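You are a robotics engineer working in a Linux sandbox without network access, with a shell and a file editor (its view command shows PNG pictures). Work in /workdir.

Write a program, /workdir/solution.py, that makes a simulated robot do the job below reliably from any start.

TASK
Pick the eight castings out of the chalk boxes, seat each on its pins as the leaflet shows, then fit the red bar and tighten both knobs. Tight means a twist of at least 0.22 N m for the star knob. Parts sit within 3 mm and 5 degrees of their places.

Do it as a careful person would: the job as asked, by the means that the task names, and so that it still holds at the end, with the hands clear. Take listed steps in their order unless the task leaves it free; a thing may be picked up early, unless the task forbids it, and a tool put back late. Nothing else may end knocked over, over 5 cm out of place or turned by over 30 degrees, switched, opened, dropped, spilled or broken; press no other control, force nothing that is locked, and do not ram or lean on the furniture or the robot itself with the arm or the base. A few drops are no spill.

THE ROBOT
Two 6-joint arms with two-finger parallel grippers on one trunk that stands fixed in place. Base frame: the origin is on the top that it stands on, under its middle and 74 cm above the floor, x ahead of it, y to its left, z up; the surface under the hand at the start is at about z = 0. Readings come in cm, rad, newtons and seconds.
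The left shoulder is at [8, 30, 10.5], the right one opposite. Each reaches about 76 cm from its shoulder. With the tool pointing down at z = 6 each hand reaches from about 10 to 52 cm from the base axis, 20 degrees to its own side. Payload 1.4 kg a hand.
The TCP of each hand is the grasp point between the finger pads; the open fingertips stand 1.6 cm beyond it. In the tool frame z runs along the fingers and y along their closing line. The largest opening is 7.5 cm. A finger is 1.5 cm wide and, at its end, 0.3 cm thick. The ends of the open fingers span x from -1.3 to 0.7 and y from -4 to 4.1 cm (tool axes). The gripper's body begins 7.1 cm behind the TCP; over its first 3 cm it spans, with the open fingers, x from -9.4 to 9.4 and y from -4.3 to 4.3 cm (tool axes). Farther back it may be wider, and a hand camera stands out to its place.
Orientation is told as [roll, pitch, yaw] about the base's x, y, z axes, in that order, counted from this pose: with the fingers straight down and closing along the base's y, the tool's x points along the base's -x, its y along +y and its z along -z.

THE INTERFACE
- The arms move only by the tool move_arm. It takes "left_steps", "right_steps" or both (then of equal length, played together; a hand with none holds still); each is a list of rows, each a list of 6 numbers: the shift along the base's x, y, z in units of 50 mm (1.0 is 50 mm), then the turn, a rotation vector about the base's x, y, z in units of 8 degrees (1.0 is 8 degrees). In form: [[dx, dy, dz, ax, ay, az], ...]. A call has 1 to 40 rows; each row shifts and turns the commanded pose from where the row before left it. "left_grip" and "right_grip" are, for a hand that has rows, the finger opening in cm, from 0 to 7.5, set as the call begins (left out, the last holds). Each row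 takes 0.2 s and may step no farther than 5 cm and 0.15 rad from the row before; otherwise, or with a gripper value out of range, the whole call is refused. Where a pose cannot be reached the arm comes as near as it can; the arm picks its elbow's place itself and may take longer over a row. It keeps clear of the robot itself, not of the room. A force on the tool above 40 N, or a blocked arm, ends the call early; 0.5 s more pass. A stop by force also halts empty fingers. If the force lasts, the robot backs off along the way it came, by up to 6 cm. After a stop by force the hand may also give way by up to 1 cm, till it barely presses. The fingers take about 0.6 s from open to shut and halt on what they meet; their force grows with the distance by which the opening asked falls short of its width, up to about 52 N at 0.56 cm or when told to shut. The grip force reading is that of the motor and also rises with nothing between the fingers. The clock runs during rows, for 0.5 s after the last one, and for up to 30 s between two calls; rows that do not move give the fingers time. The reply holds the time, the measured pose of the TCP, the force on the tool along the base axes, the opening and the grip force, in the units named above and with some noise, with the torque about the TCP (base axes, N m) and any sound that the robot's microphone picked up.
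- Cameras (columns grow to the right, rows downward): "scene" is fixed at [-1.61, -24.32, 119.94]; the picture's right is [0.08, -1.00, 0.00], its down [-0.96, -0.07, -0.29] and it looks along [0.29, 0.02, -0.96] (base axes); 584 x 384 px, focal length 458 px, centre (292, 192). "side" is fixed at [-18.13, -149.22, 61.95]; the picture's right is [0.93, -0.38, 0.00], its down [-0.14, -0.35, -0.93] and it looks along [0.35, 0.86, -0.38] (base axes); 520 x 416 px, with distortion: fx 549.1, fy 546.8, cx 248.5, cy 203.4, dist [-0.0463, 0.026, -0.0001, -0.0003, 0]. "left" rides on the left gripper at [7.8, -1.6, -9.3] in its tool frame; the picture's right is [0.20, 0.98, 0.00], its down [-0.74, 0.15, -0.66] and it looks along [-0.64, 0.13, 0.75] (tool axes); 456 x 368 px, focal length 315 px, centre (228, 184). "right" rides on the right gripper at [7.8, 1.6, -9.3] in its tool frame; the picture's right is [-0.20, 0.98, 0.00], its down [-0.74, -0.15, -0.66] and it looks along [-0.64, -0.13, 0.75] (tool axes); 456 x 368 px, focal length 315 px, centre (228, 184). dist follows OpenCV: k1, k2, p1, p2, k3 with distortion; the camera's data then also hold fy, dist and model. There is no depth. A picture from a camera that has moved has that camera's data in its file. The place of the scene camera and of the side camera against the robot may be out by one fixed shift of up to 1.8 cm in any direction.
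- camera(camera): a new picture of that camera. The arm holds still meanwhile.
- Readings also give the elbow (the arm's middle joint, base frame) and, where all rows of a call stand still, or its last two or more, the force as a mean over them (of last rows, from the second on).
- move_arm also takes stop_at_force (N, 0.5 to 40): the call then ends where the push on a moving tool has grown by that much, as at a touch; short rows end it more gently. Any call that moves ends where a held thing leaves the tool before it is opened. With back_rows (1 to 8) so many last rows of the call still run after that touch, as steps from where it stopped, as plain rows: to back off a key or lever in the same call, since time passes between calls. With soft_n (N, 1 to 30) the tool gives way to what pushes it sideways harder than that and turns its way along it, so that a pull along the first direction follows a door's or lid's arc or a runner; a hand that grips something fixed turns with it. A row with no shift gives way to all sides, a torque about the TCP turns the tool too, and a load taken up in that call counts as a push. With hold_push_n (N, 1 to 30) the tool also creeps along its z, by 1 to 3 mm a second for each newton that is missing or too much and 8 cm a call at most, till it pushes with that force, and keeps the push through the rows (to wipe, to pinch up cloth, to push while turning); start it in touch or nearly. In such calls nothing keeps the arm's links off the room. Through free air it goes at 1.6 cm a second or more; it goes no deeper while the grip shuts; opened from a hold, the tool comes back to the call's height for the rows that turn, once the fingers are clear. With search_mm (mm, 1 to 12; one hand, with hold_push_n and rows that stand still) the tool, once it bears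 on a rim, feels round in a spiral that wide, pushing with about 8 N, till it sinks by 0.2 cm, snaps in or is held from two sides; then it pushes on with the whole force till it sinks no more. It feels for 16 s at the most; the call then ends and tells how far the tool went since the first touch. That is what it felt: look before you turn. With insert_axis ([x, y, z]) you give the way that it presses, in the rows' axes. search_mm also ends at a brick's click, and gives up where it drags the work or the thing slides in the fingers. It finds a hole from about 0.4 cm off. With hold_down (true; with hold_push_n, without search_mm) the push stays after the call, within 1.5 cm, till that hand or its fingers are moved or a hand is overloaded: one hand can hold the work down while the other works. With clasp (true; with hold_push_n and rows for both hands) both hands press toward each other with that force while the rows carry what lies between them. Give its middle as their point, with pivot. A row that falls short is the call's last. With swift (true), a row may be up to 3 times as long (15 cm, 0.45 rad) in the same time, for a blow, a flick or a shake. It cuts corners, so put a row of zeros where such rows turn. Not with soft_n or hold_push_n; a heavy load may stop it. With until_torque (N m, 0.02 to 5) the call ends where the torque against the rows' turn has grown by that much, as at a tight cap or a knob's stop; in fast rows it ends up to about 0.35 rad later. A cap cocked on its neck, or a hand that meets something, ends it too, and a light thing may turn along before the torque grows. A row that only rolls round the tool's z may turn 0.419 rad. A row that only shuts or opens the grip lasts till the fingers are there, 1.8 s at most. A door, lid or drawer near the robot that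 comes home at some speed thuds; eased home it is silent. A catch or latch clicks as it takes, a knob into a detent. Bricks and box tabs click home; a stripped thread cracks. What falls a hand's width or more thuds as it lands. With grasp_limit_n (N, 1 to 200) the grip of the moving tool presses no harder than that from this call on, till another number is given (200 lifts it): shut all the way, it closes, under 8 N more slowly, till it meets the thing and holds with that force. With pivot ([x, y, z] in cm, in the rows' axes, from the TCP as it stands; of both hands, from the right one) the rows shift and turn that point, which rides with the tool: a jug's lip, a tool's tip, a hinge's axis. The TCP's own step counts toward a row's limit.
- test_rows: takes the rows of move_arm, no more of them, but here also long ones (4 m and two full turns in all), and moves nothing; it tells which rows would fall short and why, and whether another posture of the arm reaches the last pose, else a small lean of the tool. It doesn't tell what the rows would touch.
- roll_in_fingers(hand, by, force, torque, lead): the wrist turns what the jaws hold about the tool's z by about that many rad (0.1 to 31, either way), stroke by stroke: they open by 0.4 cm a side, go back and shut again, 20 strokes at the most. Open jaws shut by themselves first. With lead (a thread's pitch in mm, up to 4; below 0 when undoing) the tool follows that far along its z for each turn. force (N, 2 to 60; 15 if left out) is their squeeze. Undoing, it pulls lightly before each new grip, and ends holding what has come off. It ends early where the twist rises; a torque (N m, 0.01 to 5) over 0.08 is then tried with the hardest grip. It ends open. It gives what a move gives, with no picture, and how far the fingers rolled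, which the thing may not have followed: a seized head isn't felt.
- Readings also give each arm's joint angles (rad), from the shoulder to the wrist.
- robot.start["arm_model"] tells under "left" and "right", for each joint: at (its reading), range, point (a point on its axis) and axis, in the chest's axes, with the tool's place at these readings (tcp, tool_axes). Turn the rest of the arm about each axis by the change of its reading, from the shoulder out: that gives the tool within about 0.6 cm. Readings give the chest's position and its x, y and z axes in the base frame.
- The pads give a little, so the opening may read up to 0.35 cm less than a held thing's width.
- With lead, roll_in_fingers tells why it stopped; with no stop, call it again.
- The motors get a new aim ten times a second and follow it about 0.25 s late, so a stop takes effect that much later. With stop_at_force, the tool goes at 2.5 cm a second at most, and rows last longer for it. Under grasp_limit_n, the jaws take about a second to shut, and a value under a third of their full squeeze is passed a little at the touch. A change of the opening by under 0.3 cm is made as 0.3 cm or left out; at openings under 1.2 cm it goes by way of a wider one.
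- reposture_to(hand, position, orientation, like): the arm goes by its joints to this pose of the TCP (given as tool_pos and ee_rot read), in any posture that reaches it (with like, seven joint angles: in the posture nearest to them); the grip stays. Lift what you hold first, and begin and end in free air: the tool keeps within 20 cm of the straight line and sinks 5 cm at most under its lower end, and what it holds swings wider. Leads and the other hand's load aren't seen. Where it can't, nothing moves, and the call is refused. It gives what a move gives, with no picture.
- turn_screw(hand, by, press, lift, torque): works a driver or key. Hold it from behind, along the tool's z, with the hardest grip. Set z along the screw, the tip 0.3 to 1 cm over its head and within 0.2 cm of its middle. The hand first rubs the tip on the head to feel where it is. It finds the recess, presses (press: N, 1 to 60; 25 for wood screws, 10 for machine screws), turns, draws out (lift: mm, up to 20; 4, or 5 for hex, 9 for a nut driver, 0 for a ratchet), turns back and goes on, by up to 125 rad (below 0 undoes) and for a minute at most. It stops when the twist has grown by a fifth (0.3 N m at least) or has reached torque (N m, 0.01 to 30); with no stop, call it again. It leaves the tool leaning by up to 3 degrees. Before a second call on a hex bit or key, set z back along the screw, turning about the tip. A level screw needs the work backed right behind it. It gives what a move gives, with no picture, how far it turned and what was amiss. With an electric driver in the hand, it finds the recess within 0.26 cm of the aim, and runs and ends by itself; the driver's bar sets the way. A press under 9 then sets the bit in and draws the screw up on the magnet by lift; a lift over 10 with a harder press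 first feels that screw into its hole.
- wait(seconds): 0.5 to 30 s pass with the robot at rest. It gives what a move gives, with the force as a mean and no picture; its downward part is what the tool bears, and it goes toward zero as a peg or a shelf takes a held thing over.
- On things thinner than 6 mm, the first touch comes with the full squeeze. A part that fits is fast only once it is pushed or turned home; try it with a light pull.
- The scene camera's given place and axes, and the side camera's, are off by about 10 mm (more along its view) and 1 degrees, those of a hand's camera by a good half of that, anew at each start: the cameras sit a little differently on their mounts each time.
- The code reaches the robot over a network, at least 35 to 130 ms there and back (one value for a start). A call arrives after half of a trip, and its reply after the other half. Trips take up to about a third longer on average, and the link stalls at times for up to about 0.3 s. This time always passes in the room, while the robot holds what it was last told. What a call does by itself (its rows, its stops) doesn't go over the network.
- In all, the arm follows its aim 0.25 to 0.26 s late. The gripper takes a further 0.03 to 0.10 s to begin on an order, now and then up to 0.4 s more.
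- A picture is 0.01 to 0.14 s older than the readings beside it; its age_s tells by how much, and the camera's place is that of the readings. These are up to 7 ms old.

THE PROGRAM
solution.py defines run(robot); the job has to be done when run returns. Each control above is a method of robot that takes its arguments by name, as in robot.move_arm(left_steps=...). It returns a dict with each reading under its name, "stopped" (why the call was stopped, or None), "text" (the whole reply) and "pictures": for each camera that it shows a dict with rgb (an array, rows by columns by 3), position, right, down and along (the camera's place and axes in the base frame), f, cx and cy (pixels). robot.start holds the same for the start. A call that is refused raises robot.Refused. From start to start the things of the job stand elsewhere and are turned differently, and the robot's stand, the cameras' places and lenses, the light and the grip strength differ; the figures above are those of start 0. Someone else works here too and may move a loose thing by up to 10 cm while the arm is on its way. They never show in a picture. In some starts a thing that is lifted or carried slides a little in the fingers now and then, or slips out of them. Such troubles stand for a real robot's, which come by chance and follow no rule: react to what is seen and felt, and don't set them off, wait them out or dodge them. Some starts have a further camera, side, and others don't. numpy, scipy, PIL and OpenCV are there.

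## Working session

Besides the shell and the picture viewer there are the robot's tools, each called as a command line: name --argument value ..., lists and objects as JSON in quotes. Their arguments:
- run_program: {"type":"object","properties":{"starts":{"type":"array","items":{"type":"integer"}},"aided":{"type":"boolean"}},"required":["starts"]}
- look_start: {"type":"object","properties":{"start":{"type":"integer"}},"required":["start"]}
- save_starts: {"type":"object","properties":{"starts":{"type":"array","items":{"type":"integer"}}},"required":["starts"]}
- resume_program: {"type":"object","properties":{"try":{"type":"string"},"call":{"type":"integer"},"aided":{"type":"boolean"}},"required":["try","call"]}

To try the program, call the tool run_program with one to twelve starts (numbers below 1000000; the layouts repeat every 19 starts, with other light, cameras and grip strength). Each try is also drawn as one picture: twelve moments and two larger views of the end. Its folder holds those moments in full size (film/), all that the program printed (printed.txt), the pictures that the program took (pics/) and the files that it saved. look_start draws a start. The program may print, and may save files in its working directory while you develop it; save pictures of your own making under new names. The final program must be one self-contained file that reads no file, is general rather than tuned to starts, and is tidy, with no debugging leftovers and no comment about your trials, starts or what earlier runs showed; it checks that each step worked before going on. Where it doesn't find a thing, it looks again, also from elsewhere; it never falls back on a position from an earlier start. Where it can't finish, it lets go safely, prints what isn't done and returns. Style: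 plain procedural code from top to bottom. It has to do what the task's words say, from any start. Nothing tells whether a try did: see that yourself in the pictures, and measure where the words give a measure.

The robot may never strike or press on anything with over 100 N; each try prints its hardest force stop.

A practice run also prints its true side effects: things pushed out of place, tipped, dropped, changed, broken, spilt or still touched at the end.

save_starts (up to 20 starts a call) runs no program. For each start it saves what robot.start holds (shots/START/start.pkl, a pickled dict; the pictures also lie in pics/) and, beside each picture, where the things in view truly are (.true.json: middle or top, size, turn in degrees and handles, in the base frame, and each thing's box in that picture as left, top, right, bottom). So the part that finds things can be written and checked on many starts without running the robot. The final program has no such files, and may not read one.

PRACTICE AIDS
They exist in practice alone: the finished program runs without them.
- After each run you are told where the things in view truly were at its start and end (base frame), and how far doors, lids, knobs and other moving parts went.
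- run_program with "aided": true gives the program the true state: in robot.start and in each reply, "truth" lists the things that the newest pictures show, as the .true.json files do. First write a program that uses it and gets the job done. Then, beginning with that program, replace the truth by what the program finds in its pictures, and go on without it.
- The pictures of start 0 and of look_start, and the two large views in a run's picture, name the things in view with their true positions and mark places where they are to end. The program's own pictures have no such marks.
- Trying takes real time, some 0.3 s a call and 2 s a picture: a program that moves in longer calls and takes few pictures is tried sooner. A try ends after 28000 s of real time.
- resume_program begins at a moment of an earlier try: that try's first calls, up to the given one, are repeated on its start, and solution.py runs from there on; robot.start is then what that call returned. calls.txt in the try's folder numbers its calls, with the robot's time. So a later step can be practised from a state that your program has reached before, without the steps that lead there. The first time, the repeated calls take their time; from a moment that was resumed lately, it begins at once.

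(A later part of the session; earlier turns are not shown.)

```bash
cd /workdir; cat src/50_arm.py src/60_see.py
```

```text
# ---------------------------------------------------------------- the arms

def read_pose(reply, side):
    T = shift(*reply[side + "_tool_pos"])
    T[:3, :3] = Rotation.from_euler("xyz", reply[side + "_ee_rot"]).as_matrix()
    return T @ DOWN


def new_arm(start, side):
    tool = read_pose(start, side)
    mount = inv(tool) @ prepared(start["pictures"][side])["given"]
    return dict(side=side, q=inverse(side, tool), command=inverse(side, tool), bias=np.zeros(6), trail=TRAIL.copy(),
                gap=start[side + "_finger_gap"], given_mount=mount, mount=mount, in_step=True, thing=None, held=None)


def joint_errors(errors, q):
    """How far the joints truly lie from their readings: offsets, and sag as the arm stretches."""
    forearm = np.sin(q[..., 1] + q[..., 2])
    total = errors[:6] + np.zeros_like(q)
    total[..., 1] += errors[6] * (np.sin(q[..., 1]) + forearm - 1.3)
    total[..., 2] += errors[7] * (forearm - 0.9)
    return total


def pose_at(belief, side, q):
    errors = belief[ARM_AT[side]]
    return forward(side, q + joint_errors(errors, q)) @ turn(*errors[8:])


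def tool_of(job, arm):
    return pose_at(job["belief"], arm["side"], arm["q"])


def joints_for(job, side, T):
    """The joint readings at which the tool truly has this pose."""
    errors = job["belief"][ARM_AT[side]]
    q = inverse(side, T @ turn(*-errors[8:]))
    return q - joint_errors(errors, q - errors[:6])


def body_gap(side, q):
    """How far the hand stays from the robot's own body at a stack of joint readings."""
    balls, gaps = apply_each(forward(side, q), GUARDS[:, :3]), []
    for x, y, *half, rounding in BODY:
        beyond = abs(balls - [x, y, 0]) - half
        gaps.append(norm(np.maximum(beyond, 0), axis=-1) + np.minimum(beyond.max(-1), 0) - rounding - GUARDS[:, 3])
    return np.min(gaps, (0, -1))


def leeway(job, side, poses):
    """How far the joints stay from their limits at these poses, in rad; nearness to the body counts alike."""
    q, (low, high) = joints_for(job, side, poses), JOINT_RANGE[side]
    bend = q[..., 2] + job["belief"][ARM_AT[side]][2] - low[2]
    room = np.minimum((np.minimum(q - low, high - q) - TRAIL).min(-1), bend)
    near = (room > -0.1) & (poses[..., 0, 3] < 26)
    room[near] = np.minimum(room[near], 0.05 * (body_gap(side, q[near]) - 0.5))
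    return room


def send(job, arm, rows, **options):
    """One call of move_arm. False if it ended early, which leaves the arm's command about where the arm is."""
    reply = job["robot"].move_arm(**{arm["side"] + "_steps": rows}, **options)
    for side, each in job["arms"].items():
        each["q"] = inverse(side, read_pose(reply, side))
        each["gap"], each["twist"] = reply[side + "_finger_gap"], reply[side + "_torque"][2]
    if reply["stopped"] or "out of reach" in reply["text"]:
        arm["command"], arm["in_step"] = arm["q"].copy(), False
        return False
    return True


def get_in_step(job, arm):
    """Gives the arm its command outright, as rows only add to a command that an early end left unknown."""
    pose = forward(arm["side"], arm["command"]) @ DOWN
    try:
        job["robot"].reposture_to(hand=arm["side"], position=pose[:3, 3].tolist(),
                                  orientation=Rotation.from_matrix(pose[:3, :3]).as_euler("xyz").tolist())
    except job["robot"].Refused:
        return
    arm["in_step"] = send(job, arm, [[0.0] * 6])


def rows_for(arm, commands):
    """The rows of move_arm that lead through these joint commands."""
    rows = []
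    for q in np.clip(commands, *JOINT_RANGE[arm["side"]]):
        before, after = forward(arm["side"], arm["command"]), forward(arm["side"], q)
        row = np.r_[(after - before)[:3, 3] / 5, untwist(after @ inv(before))[:3] / (8 * DEG)]
        parts = int(max(norm(row[:3]), norm(row[3:])) / 0.98) + 1
        rows += [(row / parts).tolist()] * parts
        arm["command"] = q
    return rows


def drive(job, arm, path, rest=2, touching=False, **options):
    """Follows a path of joint readings, each joint led by as much as it trails. False if it was stopped."""
    path = np.vstack([arm["q"], path])
    ways, way, last = np.zeros_like(path), np.zeros(6), path[0]
    for k, q in enumerate(path):
        moves = abs(q - last) * LEVER > 0.04
        ways[k] = way = np.where(moves, np.sign(q - last), way)
        last = np.where(moves, q, last)
    ways = np.where(ways == 0, ways[(ways != 0).argmax(0), np.arange(6)], ways)
    lead = ways * arm["trail"]
    lead[:, 1] *= 0.3 + 0.6 * (np.sin(path[:, 1]) + np.sin(path[:, 1] + path[:, 2]))
    commands = np.where(ways == 0, arm["command"], path + arm["bias"] + lead)
    if "until_torque" in options:
        # The stop goes by the axis of the first row's turn, so that row only rolls.
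        commands = np.vstack([arm["command"] + [0, 0, 0, 0, 0, 0.01 * ways[0, 5]], commands])
    rows = rows_for(arm, commands) + [[0.0] * 6] * rest
    if not all(send(job, arm, rows[k:k + 40], **options) for k in range(0, len(rows), 40)):
        return False
    if not touching:
        miss = np.clip(path[-1] - arm["q"], -TRAIL, TRAIL) * abs(way) * (0.5 if len(path) < 8 else 0.2)
        arm["bias"] = np.clip(0.9 * arm["bias"] + miss, -1.3 * TRAIL, 1.3 * TRAIL)
        arm["trail"] = np.clip(arm["trail"] + 0.3 * miss * way, 0.6 * TRAIL, 1.5 * TRAIL)
    return True


def slide(job, arm, goal, pace=1.0, **options):
    """Moves the tool along a straight line, by about pace cm a row."""
    start = tool_of(job, arm)
    way = untwist(inv(start) @ goal)
    count = int(max(norm(way[3:]), 25 * norm(way[:3])) / pace) + 1
    poses = np.array([start @ twist(way * k / count) for k in range(1, count + 1)])
    return drive(job, arm, joints_for(job, arm["side"], poses), **options)


def miss_of(job, arm, goal, points):
    """How far the worst of these points of the tool lies from where the goal puts it."""
    return norm(apply(tool_of(job, arm), points) - apply(goal, points), axis=1).max()


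def settle(job, arm, goal, points, tolerance, tries=4):
    for _ in range(tries):
        if miss_of(job, arm, goal, points) < tolerance:
            break
        slide(job, arm, goal)


def set_fingers(job, arm, opening):
    send(job, arm, [[0.0] * 6], **{arm["side"] + "_grip": float(opening)})


def open_hand(job, arm):
    if arm["gap"] < OPEN - 0.5:
        set_fingers(job, arm, OPEN)


def joint_path(start, goal, lift, pace):
    """Joint readings from start to goal, drawn toward the tucked posture on the way by this share."""
    t = np.linspace(0, 1, 101)[:, None]
    swing = np.clip((t - 0.2 * lift) / (1 - 0.4 * lift), 0, 1)
    path = start + swing * (goal - start)
    path[:, 1:5] += lift * np.clip(np.minimum(t, 1 - t) / 0.25, 0, 1) * (TUCKED - path)[:, 1:5]
    length = np.r_[0, np.cumsum(norm(np.diff(path, axis=0) * np.maximum(LEVER, 37), axis=1) + 1e-6)]
    count = int(length[-1] / pace) + 3
    share = np.arange(1, count + 1) / count
    ease = min(0.5, 2.5 / count)
    share = np.cumsum(np.minimum(np.minimum(share, 1 - share + 0.5 / count) / ease, 1))
    return np.stack([np.interp(share / share[-1] * length[-1], length, joint) for joint in path.T], 1)


def swing_to(job, arm, q):
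    """Goes through free air to these joint readings, no higher than it has to."""
    best, points = None, hand_points(arm["gap"])
    if arm["thing"]:
        points = np.r_[points, apply(arm["held"], arm["thing"]["relief"][::23] * [1, 1, 0])]
    for lift in (0, 0.1, 0.2, 0.35, 0.5, 0.75, 1.0):
        path = np.vstack([arm["q"], joint_path(arm["q"], q, lift, 1.5)])
        poses = pose_at(job["belief"], arm["side"], path)
        room = clearance(job["wide map"], poses, points)
        room = np.minimum(room, body_gap(arm["side"], path) - 1.0)
        steps = np.arange(len(room))
        wanted = np.minimum(1.2, np.minimum(room[0] + 0.1 * steps, room[-1] + 0.1 * steps[::-1]) - 0.3)
        if best is None or (room - wanted).min() > best[0]:
            best = ((room - wanted).min(), lift)
        if best[0] >= 0:
            break
    arrived = drive(job, arm, joint_path(arm["q"], q, best[1], 3.5 if arm["thing"] else 5.0))
    if arrived and not arm["in_step"]:
        get_in_step(job, arm)
    return arrived


def park(job, arm, posture):
    q = posture * [np.sign(BASE[arm["side"]][1]), 1, 1, 1, 1, 1]
    if abs(arm["q"] - q)[:4].max() > 0.15:
        swing_to(job, arm, np.r_[q[:5], np.clip(arm["q"][5], -1, 1)])


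def travel(job, arm, goal):
    """Takes the tool to a pose in free air, once the other arm is out of its way."""
    for other in job["arms"].values():
        if other is not arm and other["q"][0] * np.sign(BASE[other["side"]][1]) < ASIDE[0] - 0.2:
            park(job, other, ASIDE)
    return swing_to(job, arm, joints_for(job, arm["side"], goal))


# ---------------------------------------------------------------- room to move

def hand_points(gap):
    """Points on the fingers, the gripper's body and its camera, in tool axes."""
    fingers = [(x, way * (gap / 2 + y), z) for way in (-1, 1)
               for level in np.linspace(FINGER_SECTIONS[:-1], FINGER_SECTIONS[1:], 4).reshape(-1, 5)
               for z, back, front, inner, outer in [level]
               for x in np.linspace(back, front, 4) for y in (inner, outer)]
    body = grid_of((5.0, 2.5), (4.3, 4.3), (7.0, 3.5)) + [-TCP_OUT, 0, -14.1]
    camera = grid_of((1.6, 1.6), (3.2, 1.6), (1.5, 3.0)) + [7.8, 0, -9.3]
    return np.r_[fingers, body, camera]


def map_cells(xy):
    return np.clip(np.rint((xy - MAP[0]) / MAP_CELL).astype(int), 0, np.array(MAP[1]) - 1)


def clearance(heights, poses, points):
    """For each pose, the least height of these points of the tool over what stands below them."""
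    world = apply_each(poses, points)
    cells = map_cells(world[..., :2])
    return (world[..., 2] - heights[cells[..., 0], cells[..., 1]]).min(1)


def raise_map(heights, points):
    cells = map_cells(points[:, :2])
    np.maximum.at(heights, (cells[:, 0], cells[:, 1]), points[:, 2])


def disc(x, y, radius, z):
    xy = grid_of(*[(radius, MAP_CELL / 2)] * 2)
    return at_height(xy[norm(xy, axis=1) <= radius] + [x, y], z)


def draw_maps(job, without=None, standing=None):
    """Height maps of all that stands on the table, grown by a small margin and by a wide one."""
    heights = np.zeros(MAP[1], np.float32)
    for x, y, radius, z in FIXTURES:
        raise_map(heights, disc(x, y, radius, z))
    heights[map_cells(np.array([WALL_X, 0]))[0]:] = 100
    if job["leaflet"] is not None:
        start, end = job["leaflet"]
        slope = grid_of((5.0, MAP_CELL / 2), (norm(end - start) / 2 + 1, MAP_CELL / 2)) + [5, 0]
        stand = flat(*(start + end) / 2, np.arctan2(start[0] - end[0], end[1] - start[1]))
        raise_map(heights, apply(stand, at_height(slope, 1.5 + slope[:, 0] * LEAFLET_SLOPE)))
    if job["jig seen"]:
        raise_map(heights, apply(jig_of(job["belief"]), job["jig relief"]))
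    for name, T in job["places"].items():
        if name != without:
            raise_map(heights, apply(T, job["models"][name]["relief"]))
    if standing is not None:
        raise_map(heights, at_height(apply(tool_of(job, standing), grid_of((10.0, 0.5), (5.0, 0.5), (10.0, 2.0)) - [0, 0, 10])[:, :2], 100.0))
    for key, cells in (("close map", 3), ("wide map", 13)):
        job[key] = cv2.dilate(heights, cv2.getStructuringElement(cv2.MORPH_ELLIPSE, (cells, cells)))

# ---------------------------------------------------------------- looking and learning

def jig_of(belief):
    return flat(*belief[JIG_AT])


def loose_of(belief):
    return flat(*belief[LOOSE_AT])


def aim_camera(job, pic):
    """Gives a hand camera's picture the pose that the belief puts it at."""
    arm = job["arms"][pic["side"]]
    pic["tool"] = pose_at(job["belief"], arm["side"], pic["q"])
    pic["pose"] = pic["tool"] @ arm["mount"]
    return pic


def look(job, arm):
    side = arm["side"]
    pic = prepared(job["robot"].camera(camera=side)["pictures"][side])
    arm["q"] = inverse(side, pic["given"] @ inv(arm["given_mount"]))
    pic = aim_camera(job, dict(pic, side=side, q=arm["q"], gap=arm["gap"]))
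    pic["hidden"] = finger_mask(pic, pic["tool"], arm["gap"])
    return pic


def learn(job, pic, place, fit):
    """Updates the belief from one sighting of a thing whose pose is place(belief).

    Returns the thing's pose as the arm should take it from where it is now.
    """
    side, mount = pic["side"], job["arms"][pic["side"]]["mount"]
    seen = inv(pic["pose"]) @ fit["pose"]

    def miss(belief):
        return untwist(inv(pose_at(belief, side, pic["q"]) @ mount @ seen) @ place(belief))

    blur = 4 * fit["covariance"]
    noise = blur + np.diag(VIEW_NOISE ** 2)
    belief, doubt = job["belief"], job["doubt"]
    for _ in range(2):
        r, jacobian = linearised(miss, belief)
        r = r + jacobian @ (job["belief"] - belief)
        scatter = jacobian @ doubt @ jacobian.T + noise
        surprise = max(1.0, r @ inv(scatter) @ r / 20)
        gain = doubt @ jacobian.T @ inv(scatter + (surprise ** 2 - 1) * noise)
        belief = job["belief"] - gain @ r
    job["belief"], job["doubt"] = belief, doubt - gain @ jacobian @ doubt
    return aim_camera(job, pic)["pose"] @ seen @ twist(blur @ inv(noise) @ miss(belief))


def see_jig(job, pic):
    """The jig's pose as this picture shows it, or as believed where too little of it shows."""
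    jig = jig_of(job["belief"])
    fit = fit_jig(pic, job["outlines"], jig, np.array([0.02] * 3 + [0.6] * 3), 0.8)
    if fit["count"] >= 150 and fit["match"] >= 0.45:
        jig = learn(job, pic, jig_of, fit)
    return jig


def hide(pic, T, points):
    """Leaves what a thing with these outermost points covers out of later fits."""
    corners = np.clip(project(pic, T, points), -2000, 2000).astype(np.int32)
    cv2.fillConvexPoly(pic["hidden"], cv2.convexHull(corners), 1.0)


def view_poses(target, yaws, leans, distances):
    """Tool poses whose camera has the target in the free part of its picture, with their costs."""
    options = [(yaw, lean, distance) for yaw in yaws for lean in leans for distance in distances]
    poses = [shift(*target) @ turn(z=yaw) @ turn(y=-lean) @ DOWN @ shift(*-(CAMERA_AT + distance * VIEW_RAY))
             for yaw, lean, distance in options]
    return np.array(poses), np.array([distance + 20 * abs(lean) for _, lean, distance in options])


def view_from(job, side, target, yaw, distances, yaw_cost):
    """The best free pose from which this hand sees the target, turned about as wished: (cost, pose)."""
    yaws = yaw + np.arange(-12, 12) * 15 * DEG
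    poses, costs = view_poses(target, yaws, np.arange(-10, 31, 10) * DEG, distances)
    costs = costs + yaw_cost * np.repeat(abs(yaws - yaw), len(poses) // len(yaws))
    free = (leeway(job, side, poses) > 0.02) & (clearance(job["wide map"], poses, hand_points(OPEN)) > 2.0)
    costs = np.where(free & (poses[:, 2, 3] > 6.0), costs, np.inf)
    return costs.min(), poses[costs.argmin()]


def fit_mount(arm, pics):
    """Finds where the camera sits on the hand, from the open fingers in its pictures."""
    fits = []
    for pic in pics:
        pic, edges = dict(pic, pose=arm["given_mount"], hidden=0 * pic["hidden"]), finger_edges(pic["gap"])
        rough = best_shift(pic, "shade", edges, np.eye(4), grid_of(*[(1.6, 0.16)] * 3), 2.5)[0]
        fits.append(fit_edges(pic, "shade", edges, np.eye(4), np.array([0.01] * 3 + [0.6] * 3), rough))
    fits = sorted(fits, key=lambda fit: -fit["match"])[:(len(fits) + 1) // 2]
    arm["mount"] = inv(twist(np.median([untwist(fit["pose"]) for fit in fits], 0))) @ arm["given_mount"]


def calibrate(job, arm, views):
    """Looks at the jig from several sides, to learn where it is and how the arm errs."""
    side, pics = arm["side"], []
    jig = jig_of(job["belief"])
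    toward = np.arctan2(jig[1, 3] - BASE[side][1], jig[0, 3] - BASE[side][0])
    open_hand(job, arm)
    for x, y, yaw in ((0, 0, 0), (-4, 8, -70), (4, -8, 70), (4, 8, 0), (-4, -8, 0))[:views]:
        cost, pose = view_from(job, side, apply(jig, (x, y, 0)), toward + yaw * DEG, (26, 30, 36), 20.0)
        if np.isfinite(cost) and travel(job, arm, pose):
            pics.append(look(job, arm))
    if not pics:
        return False
    fit_mount(arm, pics)
    for pic in pics:
        pic["hidden"] = finger_mask(aim_camera(job, pic), pic["tool"], pic["gap"])
    wide = np.array([0.06] * 3 + [3.0, 3.0, 1.5])
    trials = [(fit_jig(pic, job["outlines"], jig @ shift(z=z) @ turn(z=half), wide, 7.0), half, pic)
              for pic in pics for half in (0.0, np.pi) for z in (-1.0, 1.0)]
    fit, half, first = max(trials, key=lambda trial: trial[0]["count"] * trial[0]["match"])
    if fit["count"] < 200 or fit["match"] < 0.45:
        return False
    job["belief"][JIG_AT][2] += half
    learn(job, first, jig_of, fit)
    for pic in pics:
        fit = fit_jig(aim_camera(job, pic), job["outlines"], jig_of(job["belief"]), wide / 2, 3.0)
        if pic is not first and fit["count"] >= 200 and fit["match"] >= 0.45:
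            learn(job, pic, jig_of, fit)
    return True


def scene_picture(job):
    """A picture of the scene camera, with the robot masked out."""
    pic = prepared(job["robot"].camera(camera="scene")["pictures"]["scene"])
    pic["pose"] = job["scene fix"] @ pic["given"]
    limbs = [((0, 0, 0), (0, 0, 80), 6.0)]
    for side, arm in job["arms"].items():
        foot, tool = np.array([*BASE[side], 0.0]), tool_of(job, arm)
        elbow = apply(shift(*foot) @ turn(z=arm["q"][0]) @ shift(SHOULDER_OUT, 0, SHOULDER_Z) @ turn(y=arm["q"][1]),
                      (0, 0, UPPER_ARM))
        wrist, body = apply(tool, [(-TCP_OUT, 0, -HAND - WRIST), (0, 0, -7)])
        limbs += [(foot, foot + [0, 0, SHOULDER_Z], 6.5), (foot + [0, 0, SHOULDER_Z], elbow, 5.5),
                  (elbow, wrist, 7.0), (wrist, body, 9.5)]
    for start, end, radius in limbs:
        points = np.linspace(start, end, 30)
        for pixel, depth in zip(project(pic, np.eye(4), points), apply(inv(pic["pose"]), points)[:, 2]):
            cv2.circle(pic["hidden"], tuple(np.clip(pixel, -5000, 5000).astype(int).tolist()),
                       int(radius * pic["f"] / max(depth, 20)), 1.0, -1)
    return pic


def note_bare_table(job, pic):
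    """Notes which cells of the map show nothing but the table, or chalk on it."""
    view, visible = top_view(pic, "shade", MAP[0], np.multiply(MAP[1], MAP_CELL), MAP_CELL, 0.5)
    even = cv2.morphologyEx(view, cv2.MORPH_OPEN, np.ones((5, 5), np.uint8))
    level = np.clip((even - np.median(even[visible])) * 100 + 128, 0, 255).astype(np.uint8)
    odd = abs(level.astype(int) - cv2.medianBlur(level, 61)) > 16
    odd |= top_view(pic, "red", MAP[0], np.multiply(MAP[1], MAP_CELL), MAP_CELL, 0.5)[0] > 0.3
    job["bare"][visible] = cv2.dilate(odd.astype(np.uint8), np.ones((9, 9), np.uint8))[visible] == 0
```

```bash
cd /workdir; cat src/65_things.py src/70_plan.py
```

```text
# ---------------------------------------------------------------- keeping track of the loose things

def match_near(pic, model, T, search, swing, spread):
    """Fits a model near the pose T: within search cm along its own level, and within the angle swing."""
    step = max(0.12, search / 12)
    shifts = at_height(grid_of((search, step), (search, step)), 0.0)
    angle = step / norm(model["relief"][:, :2], axis=1).max()
    poses = [T @ turn(z=k * angle) for k in range(-int(swing / angle), int(swing / angle) + 1, 2)] + [T]
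    tried = [best_shift(pic, model["channel"], edges_of(model, pic, pose)[::2], pose, shifts) for pose in poses]
    pose = max(tried, key=lambda entry: entry[1])[0]
    for reaches in ((6, 4), (2.5, 1.5)):
        prior = T @ levelled(inv(T) @ pose, 0.0)
        fit = fit_edges(pic, model["channel"], edges_of(model, pic, pose), prior, spread, pose, reaches)
        pose = fit["pose"]
    return fit


def convincing(fit):
    return fit["match"] > 0.75 and fit["seen"] > 0.3


def overlap(job, name, T, other, U):
    """Whether two things at these poses would stand on the same ground."""
    if norm(T[:2, 3] - U[:2, 3]) > 24:
        return False
    a, b = (apply(pose, job["models"][n]["relief"][::7])[:, :2] for n, pose in ((name, T), (other, U)))
    near = cdist(a, b) < 0.3
    return max(near.any(0).mean(), near.any(1).mean()) > 0.12


def claim(job, name, T):
    """Notes where a thing lies; whatever else was thought to lie there doesn't."""
    for other, place in list(job["places"].items()):
        if other != name and other not in job["done"] and overlap(job, name, T, other, place):
            forget(job, other)
    job["places"][name] = T
    job["sure"].add(name)


def forget(job, name):
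    job["places"].pop(name, None)
    job["sure"].discard(name)


def note_sighting(job, pic, name, fit):
    """Takes a fit of a thing that lies flat on the table as its place, and learns from it."""
    job["belief"][LOOSE_AT] = *fit["pose"][:2, 3], yaw_of(fit["pose"])
    job["doubt"][LOOSE_AT, :] = job["doubt"][:, LOOSE_AT] = 0
    job["doubt"][LOOSE_AT, LOOSE_AT] = np.diag(DOUBT[LOOSE_AT] ** 2)
    claim(job, name, levelled(learn(job, pic, loose_of, fit)))


def loose_names(job, kind):
    return [name for name, model in job["models"].items() if model["kind"] == kind and name not in job["done"]]


def beside_jig(job, T):
    """Whether this place is on the table, off the jig and within the arms' range."""
    xy = apply(inv(jig_of(job["belief"])), T[:3, 3])[:2]
    return (abs(xy) > PLATE_HALF).any() and min(norm(T[:2, 3] - BASE[side]) for side in SIDES) < 72


def recognise(job, pic, name, middle, half):
    """Looks for a thing around this point in a hand's picture. Other castings are noted too."""
    model, corner, size, cell = job["models"][name], middle[:2] - half, (2 * half, 2 * half), half / 100
    if model["kind"] == "casting":
        spots = spot_castings(pic, [job["models"][n] for n in loose_names(job, "casting")], corner, size, cell)
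        distinct = []
        for score, other, T in spots:
            if score > 0.25 and not any(n == other and norm(U - T) < 1 for n, U in distinct):
                distinct.append((other, T))
        fits = [(other, match_near(pic, job["models"][other], T, 0.25, 0, ON_TABLE)) for other, T in distinct[:16]]
        fits = [(other, fit) for other, fit in fits if fit["good"].reshape(-1, 2 * RING_POINTS).mean(1).min() > 0.5]
    elif model["kind"] == "knob":
        fits = [(name, match_near(pic, model, T, 0.8, 30 * DEG, ON_TABLE)) for _, T in spot_knobs(pic, corner, size, cell)]
    else:
        T = spot_rectangle(pic, "red", BAR_HALF, 1.0)[1]
        fits = [(name, match_near(pic, model, T, 3.0, 4 * DEG, ON_TABLE))]
    taken = {}
    for other, fit in sorted(fits, key=lambda entry: -entry[1]["match"]):
        T = fit["pose"]
        if (convincing(fit) and fit["seen"] > 0.55 and other not in taken and beside_jig(job, T) and abs(T[2, 3]) < 1.0
                and not any(overlap(job, other, T, n, U["pose"]) for n, U in taken.items())):
            taken[other] = fit
            claim(job, other, levelled(T, 0.0))
    if name in taken:
        note_sighting(job, pic, name, taken[name])
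    return name in taken


def survey(job, pic):
    """Gives rough places to the things that no hand camera has confirmed, from a scene picture."""
    note_bare_table(job, pic)
    wanted = [name for name in job["models"] if name not in job["sure"]]
    spots = spot_castings(pic, [job["models"][name] for name in wanted if name in NESTS], *TABLE, 0.2)
    if "red bar" in wanted:
        score, T = spot_rectangle(pic, "red", BAR_HALF, 1.0)
        spots.append((score, "red bar", T))
    for score, T in spot_knobs(pic, *TABLE, 0.2):
        left = T[1, 3] > job["belief"][JIG_AT][1]
        spots += [(min(score, 0.7) - 0.02 * (left != (name == "left knob")), name, T)
                  for name in wanted if job["models"][name]["kind"] == "knob"]
    for name in wanted:
        forget(job, name)
    for score, name, T in sorted(spots, key=lambda entry: -entry[0]):
        if (score > 0.45 and name not in job["places"] and beside_jig(job, T)
                and not any(overlap(job, name, T, other, U) for other, U in job["places"].items())
                and not any(other == name and norm(T[:2, 3] - U[:2, 3]) < 3 for other, U in job["dead ends"])):
            job["places"][name] = T
    draw_maps(job)


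def view_place(job, name, target, wide, wish=None):
    """Looks at a point of the table with the hand that sees it best, and tells if the thing is there."""
    draw_maps(job)
    options = []
    for side in SIDES:
        wished = wish is not None and wish[0] == side
        yaw = wish[1] if wished else np.arctan2(target[1] - BASE[side][1], target[0] - BASE[side][0])
        cost, pose = view_from(job, side, target, yaw, (30, 33, 36, 40) if wide else (20, 23, 26, 30, 36), 3.0)
        options.append((cost - 6 * wished, side, pose))
    cost, side, pose = min(options, key=lambda option: option[0])
    if not np.isfinite(cost):
        return False
    arm = job["arms"][side]
    open_hand(job, arm)
    return travel(job, arm, pose) and recognise(job, look(job, arm), name, target, 17 if wide else 12)


def find(job, name):
    """Gets a close look at a thing: where it was last seen, then by the scene camera, then all over the table."""
    job["dead ends"] = []
    for attempt in range(4):
        if name not in job["places"]:
            for arm in job["arms"].values():
                park(job, arm, (AWAY, ASIDE)[attempt == 2])
            survey(job, scene_picture(job))
        if name in job["places"]:
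            place, wish = job["places"][name], None
            plan = plan_move(job, name, ferry=False)
            if plan and name != "red bar":
                wish = plan["side"], yaw_of(place @ job["models"][name]["grips"][plan["grip"]] @ DOWN)
            for wide in (name == "red bar", True):
                if name in job["places"] and view_place(job, name, place[:3, 3] + [0, 0, 1.5], wide, wish):
                    return True
                wish = None
            job["dead ends"].append((name, place))
            forget(job, name)
    for x, y in sorted(grid_of((18, 18), (72, 18)) + [32, 0], key=lambda xy: xy[1]):
        if beside_jig(job, shift(x, y)) and view_place(job, name, np.array([x, y, 1.5]), True):
            return True
    return False

# ---------------------------------------------------------------- planning

def backed(poses, rise):
    """Tool poses drawn back along the fingers till they are this much higher."""
    result = np.array(poses)
    result[..., :3, 3] += poses[..., :3, 2] * rise / poses[..., 2:3, 2]
    return result


def reach_costs(job, side, poses, above):
    """Rules out the poses beyond the arm's limits, and makes those near them dear."""
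    room = np.minimum(leeway(job, side, poses), leeway(job, side, above))
    stretch = norm(poses[..., :2, 3] - BASE[side], axis=-1)
    costs = np.interp(room, [-0.035, 0, 0.04, 0.15], [10, 2.5, 0.7, 0]) + (stretch / 50) ** 2
    return np.where(room > -0.035, costs, np.inf)


def room_costs(job, model, poses, spare):
    """Rules out the grips whose fingers, opened by spare, or whose body would touch something else."""
    costs, gaps = np.zeros(len(poses)), np.ceil(4 * (model["widths"] + spare)) / 4
    for gap in np.unique(gaps):
        points, which = hand_points(gap), gaps == gap
        fingers = clearance(job["close map"], poses[which], points[points[:, 2] > -4.5])
        body = clearance(job["wide map"], poses[which], points[points[:, 2] <= -4.5])
        costs[which] = np.where((fingers > 0.1) & (body > 0.5), np.maximum(2 - body, 0), np.inf)
    return costs


def table_costs(job, side, model, place):
    """For each grip, the cost of taking the thing from this place on the table or leaving it there."""
    poses = place @ model["grips"]
    return reach_costs(job, side, poses, backed(poses, 4.0)) + room_costs(job, model, poses, 2.0)


def nest_costs(job, side, model):
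    """For each grip, the least cost of fitting the thing, and by how much it is then turned in its nest."""
    turns = np.arange(model["turns"]) * 2 * np.pi / model["turns"]
    costs = []
    for angle in turns:
        poses = jig_of(job["belief"]) @ model["nest"] @ turn(z=angle) @ model["grips"]
        cost = reach_costs(job, side, poses, shift(z=model["entry"] + 1.5) @ poses) + room_costs(job, model, poses, 0.9)
        if model["kind"] == "knob":
            cost += np.where((model["leans"] == 0) & ~model["rough"], abs(joints_for(job, side, poses)[:, 5]), np.inf)
        costs.append(2 * cost + model["costs"] + model["setbacks"][side] + 8 * model["rough"])
    return np.min(costs, 0), turns[np.argmin(costs, 0)]


def free_spots(job, model):
    """Places on the table where the thing could lie with room all round it."""
    spots = np.array([flat(x + 28, y, yaw + np.pi) for x, y, yaw in grid_of((18, 3), (54, 3), (np.pi * 11 / 12, np.pi / 6))])
    outline = cv2.convexHull(model["relief"][:, :2].astype(np.float32))[::2, 0]
    points = at_height(np.r_[outline + 1.0 * outline / norm(outline, axis=1, keepdims=True),
                             model["relief"][::97, :2]], 0.0)
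    return spots[clearance(job["wide map"] + ~job["bare"], spots, points) > -0.1]


def plan_move(job, name, ferry=True):
    """The hand, grip and goal for a thing: its nest, or else a spot from which a new grip gets it there."""
    model, place = job["models"][name], job["places"][name]
    draw_maps(job, name)
    take = np.array([table_costs(job, side, model, place) + model["setbacks"][side] for side in SIDES])
    fit, turns = np.swapaxes([nest_costs(job, side, model) for side in SIDES], 0, 1)
    best = np.unravel_index((take + fit).argmin(), take.shape)
    cost, plan = (take + fit)[best], dict(side=SIDES[best[0]], grip=best[1], spot=None, turn=turns[best])
    if ferry and cost > fit.min() + 4.0 and np.isfinite(take).any():
        detour, other = plan_ferry(job, model, place, take + model["costs"], fit)
        cost, plan = (detour, other) if detour + 1.0 < cost else (cost, plan)
    return plan if np.isfinite(cost) else None


def plan_ferry(job, model, place, take, fit):
    """The best spot on the table to move a thing to, given the costs of taking it and of fitting it."""
    note_bare_table(job, scene_picture(job))
    spots = free_spots(job, model)
    way = 0.02 * norm(spots[:, :2, 3] - place[:2, 3], axis=1)

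    def by_reach(side, costs):
        cheapest = np.argsort(costs)[:16]
        poses = spots[:, None] @ model["grips"][cheapest]
        return np.minimum((reach_costs(job, side, poses, poses) + costs[cheapest]).min(1), SECOND_MOVE)

    guess = way + sum(np.minimum(*map(by_reach, SIDES, leg)) for leg in (take, fit))
    best, hits = (np.inf, None), 0
    for k in np.argsort(guess)[:1200:3]:
        there = np.array([table_costs(job, side, model, spots[k]) for side in SIDES])
        onward = min((there + fit).min(), SECOND_MOVE - np.isfinite(there).mean())
        index, grip = np.unravel_index((take + there).argmin(), there.shape)
        total = (take + there)[index, grip] + way[k] + onward
        if total < best[0]:
            best = (total, dict(side=SIDES[index], grip=grip, spot=spots[k], turn=0.0))
        hits += total < SECOND_MOVE - 1
        if hits >= 25:
            break
    return best


def note_setback(job, name, plan):
    """Makes a grip that didn't work, and those like it, dearer from now on."""
    model = job["models"][name]
    apart = norm(model["grips"] - model["grips"][plan["grip"]], axis=(1, 2))
    model["setbacks"][plan["side"]] += 1.5 * np.exp(-(apart / 0.4) ** 2)
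```

```bash
cd /workdir; cat src/80_handle.py src/85_knob.py src/90_run.py; cat hooks.py
```

```text
# ---------------------------------------------------------------- taking, carrying and setting down

def pick(job, arm, name, grip):
    """Takes a thing that has just been seen, and lifts it. The arm notes its pose in the tool's frame."""
    model = job["models"][name]
    on_thing, width = model["grips"][grip], model["widths"][grip]
    tips = np.array([(0, way * width / 2, TIP) for way in (-1, 1)])
    over = model["relief"][:, 2].max() + 0.5 - apply(on_thing, tips)[:, 2].min()
    draw_maps(job)
    if not travel(job, arm, backed(job["places"][name] @ on_thing, over + 2.0)):
        return False
    for rise, opening in ((over, OPEN), (0.0, min(OPEN, width + 2.0))):
        open_hand(job, arm)
        pic = look(job, arm)
        fit = match_near(pic, model, job["places"][name], 1.5 if rise else 0.6, 6 * DEG, ON_TABLE)
        if not convincing(fit):
            slide(job, arm, backed(pic["tool"], 2.0), 2.0)
            return False
        note_sighting(job, pic, name, fit)
        if not rise:
            set_fingers(job, arm, opening)
        goal = backed(job["places"][name] @ on_thing, rise)
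        slide(job, arm, goal, 0.8)
        settle(job, arm, goal, tips, 0.25 if rise else 0.18, 2)
        if miss_of(job, arm, goal, tips) > 0.7:
            slide(job, arm, backed(tool_of(job, arm), over + 1.0 - rise), 0.8)
            return False
    tool = tool_of(job, arm)
    set_fingers(job, arm, 0.0)
    if not width - 0.8 < arm["gap"] < width + 0.8:
        release(job, arm, width + 2.0, over + 1.0)
        return False
    held = inv(tool) @ job["places"][name]
    arm["thing"], arm["held"] = model, shift(y=inv(on_thing)[1, 3] - held[1, 3]) @ held
    forget(job, name)
    draw_maps(job)
    slide(job, arm, backed(tool, 4.0), 1.0)
    return True


def holding(arm):
    return arm["thing"] is not None and arm["gap"] > 0.6


def thing_of(job, arm):
    return tool_of(job, arm) @ arm["held"]


def release(job, arm, opening, rise):
    """Opens the fingers and draws them straight back."""
    tool = tool_of(job, arm)
    arm["thing"] = None
    set_fingers(job, arm, min(OPEN, opening))
    slide(job, arm, backed(tool, rise), 0.8)


def check_hold(job, arm, pic):
    """Notes how the thing sits in the fingers, as this picture shows it. False if it isn't there."""
    if not holding(arm):
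        return False
    model, held = arm["thing"], arm["held"]
    fit = match_near(pic, model, pic["tool"] @ held, 0.5, 8 * DEG, IN_HAND)
    if fit["match"] < 0.8:
        slid = [pic["tool"] @ shift(z=z) @ turn(y=tilt * DEG) @ held for z, tilt in grid_of((0.6, 0.6), (30, 6))]
        shifts = at_height(grid_of((1.5, 0.15), (1.5, 0.15)), 0.0)
        tried = [best_shift(pic, model["channel"], edges_of(model, pic, pose)[::2], pose, shifts) for pose in slid]
        pose = max(tried, key=lambda entry: entry[1])[0]
        other = match_near(pic, model, pose, 0.25, 4 * DEG, IN_HAND)
        fit = other if other["match"] > fit["match"] + 0.1 else fit
    if fit["match"] < 0.6:
        return False
    seen = inv(pic["tool"]) @ fit["pose"]
    arm["held"] = seen @ shift((inv(seen) @ held)[0, 3]) if model["kind"] == "bar" else seen
    return True


def set_down(job, arm, name, spot):
    """Lays the held thing on the table."""
    travel(job, arm, backed(spot @ inv(arm["held"]), 3.5))
    check_hold(job, arm, look(job, arm))
    for rise in (1.4, 0.0):
        if holding(arm):
            slide(job, arm, backed(shift(z=0.1) @ spot @ inv(arm["held"]), rise), 0.5, touching=not rise)
    if holding(arm):
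        claim(job, name, levelled(thing_of(job, arm), 0.0))
    release(job, arm, arm["gap"] + 2.0, 4.0)


# ---------------------------------------------------------------- fitting things to the jig

def see_nest(job, arm, pic):
    """The jig's pose in the picture of a hand that holds a thing. By a stud, the fitted bar shows it best."""
    jig = see_jig(job, pic)
    if arm["thing"]["kind"] == "knob":
        bar, pic = job["models"]["red bar"], dict(pic, hidden=pic["hidden"].copy())
        hide(pic, pic["tool"] @ arm["held"], grid_of((2.2, 4.4), (2.2, 4.4), (1.5, 3.0)) + [0, 0, 1.5])
        fit = match_near(pic, bar, jig @ bar["nest"], 0.4, 0, np.array([0.01, 0.01, 0.01, 0.3, 0.3, 0.15]))
        if fit["match"] > 0.7 and fit["good"].sum() > 30:
            jig = learn(job, aim_camera(job, pic), lambda belief: jig_of(belief) @ bar["nest"], fit) @ inv(bar["nest"])
    return jig


def line_up(job, arm, target, tries):
    """Brings the held thing to this pose on the jig, by sight. Returns where that is for the arm, or None."""
    marks, tolerance = arm["thing"]["marks"], 0.17 if arm["thing"]["kind"] == "casting" else 0.13
    for attempt in range(tries + 1):
        pic = look(job, arm)
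        if not check_hold(job, arm, pic):
            return None
        goal = see_nest(job, arm, pic) @ target
        misses = apply(thing_of(job, arm), marks) - apply(goal, marks)
        if attempt == tries or (norm(misses[:, :2], axis=1).max() < tolerance and abs(misses[:, 2]).max() < 0.3):
            return goal if norm(misses[:, :2], axis=1).max() < 0.6 else None
        slide(job, arm, goal @ inv(arm["held"]), 0.6)
        settle(job, arm, goal @ inv(arm["held"]), apply(arm["held"], marks), tolerance, 2)


def view_bar_end(job, arm):
    """Brings the free hand to where it sees the held bar's nearer end. Returns that hand, or None."""
    helper = job["arms"][SIDES[arm["side"] == "left"]]
    way = np.sign(BASE[helper["side"]][1])
    draw_maps(job, standing=arm)
    target = apply(jig_of(job["belief"]), (0, way * (STUD_Y - 2), STUD_TOP))
    cost, pose = view_from(job, helper["side"], target, -way * 45 * DEG, (22, 26, 30, 36, 42), 2.0)
    open_hand(job, helper)
    arrived = np.isfinite(cost) and swing_to(job, helper, joints_for(job, helper["side"], pose))
    return helper if arrived else None


def check_bar_end(job, arm, helper):
    """Notes how the bar sits lengthwise in the fingers, which only the other hand's camera can see."""
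    pic = look(job, arm)
    check_hold(job, arm, pic)
    expected = inv(see_jig(job, pic)) @ thing_of(job, arm)
    pic = look(job, helper)
    jig = see_jig(job, pic)
    rows, columns = np.indices(pic["hidden"].shape)
    along = on_plane(pic, inv(jig) @ pic["pose"], np.dstack([columns, rows]), expected[2, 3])[0][..., 1]
    pic["hidden"] = np.maximum(pic["hidden"], along * np.sign(BASE[helper["side"]][1]) < 7).astype(np.float32)
    fit = match_near(pic, arm["thing"], jig @ expected, 1.5, 0, np.array([0.02, 0.01, 0.02, 0.6, 0.3, 0.15]))
    if fit["match"] > 0.6:
        arm["held"] = arm["held"] @ shift((inv(jig @ expected) @ fit["pose"])[0, 3])


def lower(job, arm, above, depth):
    """Lowers the held thing from this pose in stages. False if it comes to rest on the way."""
    for share in (0.4, 0.7, 1.0):
        goal = shift(z=-share * depth) @ above @ inv(arm["held"])
        slide(job, arm, goal, 0.35, touching=True)
        if not holding(arm) or tool_of(job, arm)[2, 3] > goal[2, 3] + 0.5:
            return False
    return True


def seat(job, arm, turned):
    """Gets the held thing onto its pins or studs; a knob till its thread has taken. The hand keeps its hold."""
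    model, helper = arm["thing"], None
    nest, hover = model["nest"] @ turn(z=turned), model["entry"] + HOVER
    if not travel(job, arm, jig_of(job["belief"]) @ shift(z=hover + 1.0) @ nest @ inv(arm["held"])):
        return False
    if model["kind"] == "bar" and line_up(job, arm, shift(z=hover + 0.3) @ nest, 1) is not None:
        helper = view_bar_end(job, arm)
    for nudge in NUDGES:
        if helper and holding(arm):
            check_bar_end(job, arm, helper)
        above = line_up(job, arm, shift(*nudge, hover) @ nest, 4) if holding(arm) else None
        if above is None:
            return False
        if start_thread(job, arm, above) if model["kind"] == "knob" else lower(job, arm, above, hover):
            return True
        slide(job, arm, above @ inv(arm["held"]), 0.6)
    return False


def in_place(job, arm, name):
    """Whether a thing lies in its nest, as the hand's camera sees it."""
    model = job["models"][name]
    open_hand(job, arm)
    pic = look(job, arm)
    nest = see_jig(job, pic) @ model["nest"]
    fit = match_near(pic, model, nest, 0.25, np.pi / 6 * (model["kind"] == "knob"), ON_TABLE)
    return convincing(fit) and norm(apply(fit["pose"], model["marks"]) - apply(nest, model["marks"]), axis=1).max() < 0.4


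# ---------------------------------------------------------------- turning the knobs

def screw_poses(job, arm, foot, angles, pitch=0.0):
    """The tool's poses when it is turned clockwise by these angles about a knob whose foot is at this point."""
    poses = shift(*foot) @ hinge(2, yaw_of(thing_of(job, arm)) - angles)
    poses[:, 2, 3] -= pitch * angles / (2 * np.pi)
    return poses @ inv(arm["held"])


def turning_room(job, arm, foot, way):
    """How far the hand can turn about the knob: clockwise for way 1, else the other way."""
    angles = np.arange(0, 200, 5) * DEG
    free = leeway(job, arm["side"], screw_poses(job, arm, foot, way * angles)) > 0.04
    return angles[np.argmin(np.r_[free[1:], False])]


def stroke(job, arm, foot, angle, pace, pitch=0.0, **options):
    """Turns the hand clockwise about the knob, by pace a row."""
    poses = screw_poses(job, arm, foot, np.linspace(0, angle, int(abs(angle) / pace) + 2)[1:], pitch)
    return drive(job, arm, joints_for(job, arm["side"], poses), touching=True, **options)


def start_thread(job, arm, above):
    """Presses the held knob lightly on its stud and turns it. True if a light pull then doesn't lift it."""
    pressed = shift(z=-HOVER - LEAD_IN - 0.25) @ above
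    slide(job, arm, pressed @ inv(arm["held"]), 0.3, touching=True)
    angle = turning_room(job, arm, pressed[:3, 3], 1)
    stroke(job, arm, pressed[:3, 3], angle, 5 * DEG)
    tool = tool_of(job, arm)
    slide(job, arm, shift(z=0.9) @ tool, 0.4, touching=True)
    if holding(arm) and tool_of(job, arm)[2, 3] < tool[2, 3] + 0.4:
        slide(job, arm, tool, 0.4, touching=True)
        return True
    slide(job, arm, shift(z=1.3) @ tool, 0.4)
    stroke(job, arm, thing_of(job, arm)[:3, 3], -angle, 7.5 * DEG)
    return False


def draw_tight(job, arm, foot):
    """Turns on in small steps. True once the knob resists with the twist asked for."""
    for pose in screw_poses(job, arm, foot, np.arange(1, 13) * 1.5 * DEG):
        if arm["twist"] > TIGHT:
            return True
        drive(job, arm, joints_for(job, arm["side"], pose[None]), touching=True)
    return False


def tighten(job, arm):
    """Turns the started knob down stroke by stroke, slowly toward the end of its thread, till it is tight."""
    model, foot = arm["thing"], thing_of(job, arm)[:3, 3]
    arm["held"] = inv(model["grips"][(model["leans"] == 0) & ~model["rough"]][0])
    turns_left = (model["entry"] - LEAD_IN) / PITCH
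    while turns_left > -3:
        set_fingers(job, arm, 5.8)
        stroke(job, arm, foot, -(turning_room(job, arm, foot, -1) // (60 * DEG)) * 60 * DEG, 7.5 * DEG)
        if not arm["in_step"]:
            get_in_step(job, arm)
        settle(job, arm, screw_poses(job, arm, foot, np.zeros(1))[0], np.zeros((1, 3)), 0.3, 1)
        set_fingers(job, arm, 0.0)
        angle, before = turning_room(job, arm, foot, 1), arm["q"][5]
        if not 3.0 < arm["gap"] < 4.1 or angle < 30 * DEG:
            return False
        whole = stroke(job, arm, foot, angle, (7.5 if turns_left > 1.5 else 3.0) * DEG, PITCH, until_torque=0.3)
        turns = (angle if whole else max(before - arm["q"][5], 0.3)) / (2 * np.pi)
        turns_left, foot = turns_left - turns, foot - [0, 0, PITCH * turns]
        if (arm["twist"] > 0.25 or not whole) and draw_tight(job, arm, foot):
            return True
    return False


# ---------------------------------------------------------------- the job

def new_job(robot):
    models = {name: casting_model(name) for name in NESTS}
    models.update({"red bar": bar_model(), "left knob": knob_model(1), "right knob": knob_model(-1)})
    return {"robot": robot, "arms": {side: new_arm(robot.start, side) for side in SIDES}, "models": models,
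            "outlines": jig_map(), "jig relief": jig_relief(), "belief": np.zeros(len(DOUBT)),
            "doubt": np.diag(DOUBT ** 2), "scene fix": np.eye(4), "jig seen": False, "leaflet": None,
            "places": {}, "sure": set(), "done": set(), "dead ends": [], "bare": np.zeros(MAP[1], bool)}


def get_bearings(job):
    """Parks the arms, finds the jig and the leaflet, calibrates both arms, and surveys the table."""
    draw_maps(job)
    for arm in job["arms"].values():
        drive(job, arm, joint_path(arm["q"], TUCKED + [arm["q"][0], 0, 0, 0, 0, 0], 0.0, 5.0), rest=0)
        park(job, arm, AWAY)
    pic = scene_picture(job)
    score, rough = spot_rectangle(pic, "blue", PLATE_HALF, PLATE_TOP)
    if score < 0.2:
        return False
    job["belief"][JIG_AT] = *rough[:2, 3], yaw_of(rough), PLATE_TOP
    job["jig seen"], job["leaflet"] = True, spot_leaflet(pic, rough)
    draw_maps(job)
    for side in sorted(SIDES, key=lambda side: -norm(rough[:2, 3] - BASE[side])):
        if not calibrate(job, job["arms"][side], 5 if norm(rough[:2, 3] - BASE[side]) < 48 else 3):
            return False
    job["scene fix"] = shift(*(jig_of(job["belief"]) - rough)[:2, 3])
    pic["pose"] = job["scene fix"] @ pic["given"]
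    job["leaflet"] = spot_leaflet(pic, jig_of(job["belief"]))
    survey(job, pic)
    return True


def install(job, name):
    """Gets one thing into its place on the jig, starting over from a new look after each mishap."""
    model = job["models"][name]
    for _ in range(12):
        plan = plan_move(job, name) if find(job, name) else None
        if plan is None:
            return False
        arm, origin = job["arms"][plan["side"]], job["places"][name]
        if not pick(job, arm, name, plan["grip"]):
            note_setback(job, name, plan)
        elif plan["spot"] is not None:
            set_down(job, arm, name, plan["spot"])
        elif seat(job, arm, plan["turn"]):
            tight = model["kind"] != "knob" or tighten(job, arm)
            release(job, arm, arm["gap"] + (1.1 if model["kind"] == "casting" else 2.2), 4.2)
            if in_place(job, arm, name) and tight:
                claim(job, name, jig_of(job["belief"]) @ model["nest"])
                job["done"].add(name)
                return True
            return False
        elif holding(arm):
            note_setback(job, name, plan)
            set_down(job, arm, name, origin)
        else:
            release(job, arm, 0.0, 3.0)
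    return False


def run(robot):
    job = new_job(robot)
    if get_bearings(job):
        for name in job["models"]:
            if not install(job, name):
                break
    draw_maps(job)
    for arm in job["arms"].values():
        park(job, arm, ASIDE)
    left = [name for name in job["models"] if name not in job["done"]]
    print("Not done: " + ", ".join(left) if left else "Done: castings seated, bar fitted, both knobs tight.")
# development only: wraps the functions of sol.py with tracing
import pickle as _pk, time as _tm, os as _os, traceback as _tb
np.set_printoptions(precision=2,suppress=True,linewidth=200)
_S=dict(n=0,t=0.,pic=0,depth=0,calls=0,job=None)
_os.makedirs('d',exist_ok=True)
_out=open('log.txt','w')
def _p(*a): print('%4d %6.1f'%(_S['calls'],_S['t']),'  '*_S['depth']+' '.join(str(x) for x in a),flush=True,file=_out)
def _fmt(x):
    if isinstance(x,np.ndarray) and x.shape==(4,4): return '<%.2f %.2f %.2f yaw %.1f tilt %.1f>'%(*x[:3,3],yaw_of(x if x[2,2]>0 else x@DOWN)/DEG,tilt_of(x if x[2,2]>0 else x@DOWN)/DEG)
    if isinstance(x,dict):
        if 'robot' in x or 'shade' in x: return ''
        if 'command' in x: return x['side']
        if 'relief' in x: return x.get('name',x['kind'])
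        return '{'+' '.join('%s=%s'%(k,_fmt(v)) for k,v in x.items() if k not in('covariance','good'))+'}'
    if isinstance(x,(float,np.floating)): return '%.2f'%x
    if isinstance(x,tuple): return '('+' '.join(_fmt(v) for v in x)+')'
    if isinstance(x,np.ndarray): return str(x).replace('\n','') if x.size<12 else ''
    return str(x)
def _trace(name,enter=True):
    f=globals().get(name)
    if f is None: return
    def g(*a,**k):
        if enter: _p(name,*[_fmt(x) for x in a]); _S['depth']+=1
        try: r=f(*a,**k)
        finally:
            if enter: _S['depth']-=1
        if r is not None or not enter: _p('=>' if enter else name,_fmt(r))
        return r
    globals()[name]=g
class _Robot:
    def __init__(s,r): s.r=r; s.start=r.start; s.Refused=r.Refused
    def __getattr__(s,n):
        f=getattr(s.r,n)
        def g(**k):
            r=f(**k); _S['calls']+=1
            if 'time_s' in r: _S['t']=r['time_s']
            if r.get('stopped'): _p('STOPPED',r['stopped'])
            if n not in('move_arm','camera'): _p(n)
            elif n=='move_arm':
                ex=[l for l in r['text'].split('\n') if l and not l.startswith(('left_','right_','time_s','chest','left joints','right joints','stops so far'))]
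                if ex: _p('TEXT',' | '.join(ex)[:400])
            _S['last']=r
            if 'truth' in r and n=='camera': _S['truth']=r['truth']
            return r
        return g
_drive=drive
def drive(job,arm,path,rest=2,touching=False,**k):
    q0=arm['q'].copy(); r=_drive(job,arm,path,rest,touching,**k); s=arm['side']
    e=tool_of(job,arm)[:3,3]-pose_at(job['belief'],s,path[-1])[:3,3]
    _p('drive',s[0],len(path),'err',e,'dq',np.degrees(arm['q']-path[-1]),'F',_S['last'][s+'_wrist_force'],'Mz',_S['last'][s+'_torque'][2],'gap',arm['gap'])
    _S.setdefault('moves',[]).append((s,q0,np.array(path),arm['q'].copy(),arm['command'].copy(),touching))
    return r
_look=look
def look(job,arm):
    p=_look(job,arm); _S['pic']+=1; p['n']=_S['pic']; _p('look #%d'%p['n'],_fmt(p['tool']))
    _pk.dump({k:v for k,v in p.items() if k not in('colour','shade','red','blue','hidden')}|dict(belief=job['belief'].copy(),mount=arm['mount'],places=dict(job['places']),call=_S['calls']),open('d/%03d.pkl'%p['n'],'wb'))
    return p
_scene=scene_picture
def scene_picture(job):
    p=_scene(job); _S['pic']+=1; p['n']=_S['pic']; _p('scene #%d'%p['n'])
    _pk.dump({k:v for k,v in p.items() if k not in('colour','shade','red','blue')}|dict(belief=job['belief'].copy()),open('d/%03d.pkl'%p['n'],'wb'))
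    return p
_mn=match_near
def match_near(pic,model,T,*a,**k):
    f=_mn(pic,model,T,*a,**k); d=untwist(inv(T)@f['pose'])
    if f['match']>.5 or a[0]!=.25:
        _p('match',_fmt(model),'%.2f seen %.2f'%(f['match'],f['seen']),'d',np.degrees(d[:3]),d[3:])
    with open('d/fits.pkl','ab') as o: _pk.dump((pic.get('n'),model.get('name',model['kind']),inv(pic['pose'])@T,inv(pic['pose'])@f['pose'],f['match']),o)
    return f
_learn=learn
def learn(job,pic,place,fit):
    d=untwist(inv(place(job['belief']))@fit['pose']); r=_learn(job,pic,place,fit)
    if place is jig_of: _p('jig n',fit['count'],'%.2f'%fit['match'],np.degrees(d[:3]),d[3:])
    return r
_sv=survey
def survey(job,pic):
    _sv(job,pic); _p('survey',{n:_fmt(T) for n,T in job['places'].items() if n not in job['sure']},'leaflet',_fmt(job['leaflet']))
_cal=calibrate
def calibrate(job,arm,n):
    r=_cal(job,arm,n); _p('calibrated',r,job['belief'][:4],np.degrees(job['belief'][ARM_AT[arm['side']]]),untwist(inv(arm['given_mount'])@arm['mount'])); return r
_pm=plan_move
def plan_move(job,name,*a,**k):
    r=_pm(job,name,*a,**k); m=job['models'][name]
    _p('plan',name,_fmt(job['places'][name]),_fmt(r),'' if r is None else 'lean %d cost %.1f'%(m['leans'][r['grip']]/DEG,m['costs'][r['grip']])); return r
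_sf=set_fingers
def set_fingers(job,arm,opening,**k):
    _sf(job,arm,opening,**k); _p('fingers %.1f'%opening,'gap',arm['gap'],'force',_S['last'][arm['side']+'_grasp_force'])
_TN={'far steering arm':'left-hand steering arm','far hub carrier':'right-hand hub carrier','drop link':'drop link','far caliper bracket':'right-hand caliper bracket','near caliper bracket':'left-hand caliper bracket','wishbone':'wishbone','near steering arm':'right-hand steering arm','near hub carrier':'left-hand hub carrier','bar':'keeper bar','red bar':'keeper bar','knob':'star knob','left knob':'star knob','right knob':'star knob'}
def _true(m): return ' '.join('%s y%d t%d'%(t['centre'],t['yaw'],t['tilt']) for t in _S.get('truth',[]) if t['name']==_TN[m.get('name',m['kind'])])
_ch=check_hold
def check_hold(job,arm,pic):
    h=arm['held']; r=_ch(job,arm,pic); d=untwist(arm['held']@inv(h)); _p('hold',r,np.degrees(d[:3]),d[3:],'TRUE',_true(arm['thing'])); return r
_ip=in_place
def in_place(job,arm,name):
    r=_ip(job,arm,name); _p('TRUE',_true(job['models'][name])); return r
def _checkpoint(name):
    f=globals().get(name)
    if f is None: return
    def g(job,*a,**k):
        _pk.dump({x:v for x,v in job.items() if x not in('robot','models','outlines','jig relief','close map','wide map')},open('d/job_%d.pkl'%_S['calls'],'wb'))
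        _p('CHECKPOINT',name,*[_fmt(x) for x in a]); return f(job,*a,**k)
    globals()[name]=g
for _n in ('find','pick','seat','set_down','line_up','recognise','lower','start_thread','draw_tight','check_bar_end','view_bar_end','in_place','tighten','note_setback','look_on_jig','rescue'): _trace(_n)
for _n in ('load_casting','install'): _checkpoint(_n)
def resumed(robot,path):
    job=new_job.__wrapped__(robot,path) if hasattr(new_job,'__wrapped__') else None
    return job
def load_job(robot,path):
    saved=_pk.load(open(path,'rb')); global new_arm
    keep=new_arm; new_arm=lambda start,side: saved['arms'][side]
    job=new_job(robot); new_arm=keep; job.update(saved); [a.setdefault('in_step',True) for a in job['arms'].values()]; draw_maps(job); _S['calls']=int(path.split('_')[-1][:-4]); return job
_run=run
def run(robot):
    t=_tm.time()
    try: (globals().get('experiment') or _run)(_Robot(robot))
    except Exception: print(_tb.format_exc()[-700:]); _p(_tb.format_exc())
    _pk.dump(_S.get('moves'),open('d/moves.pkl','wb')); _p('END real',round(_tm.time()-t),'cpu',round(_tm.process_time()))
    _out.close()
```

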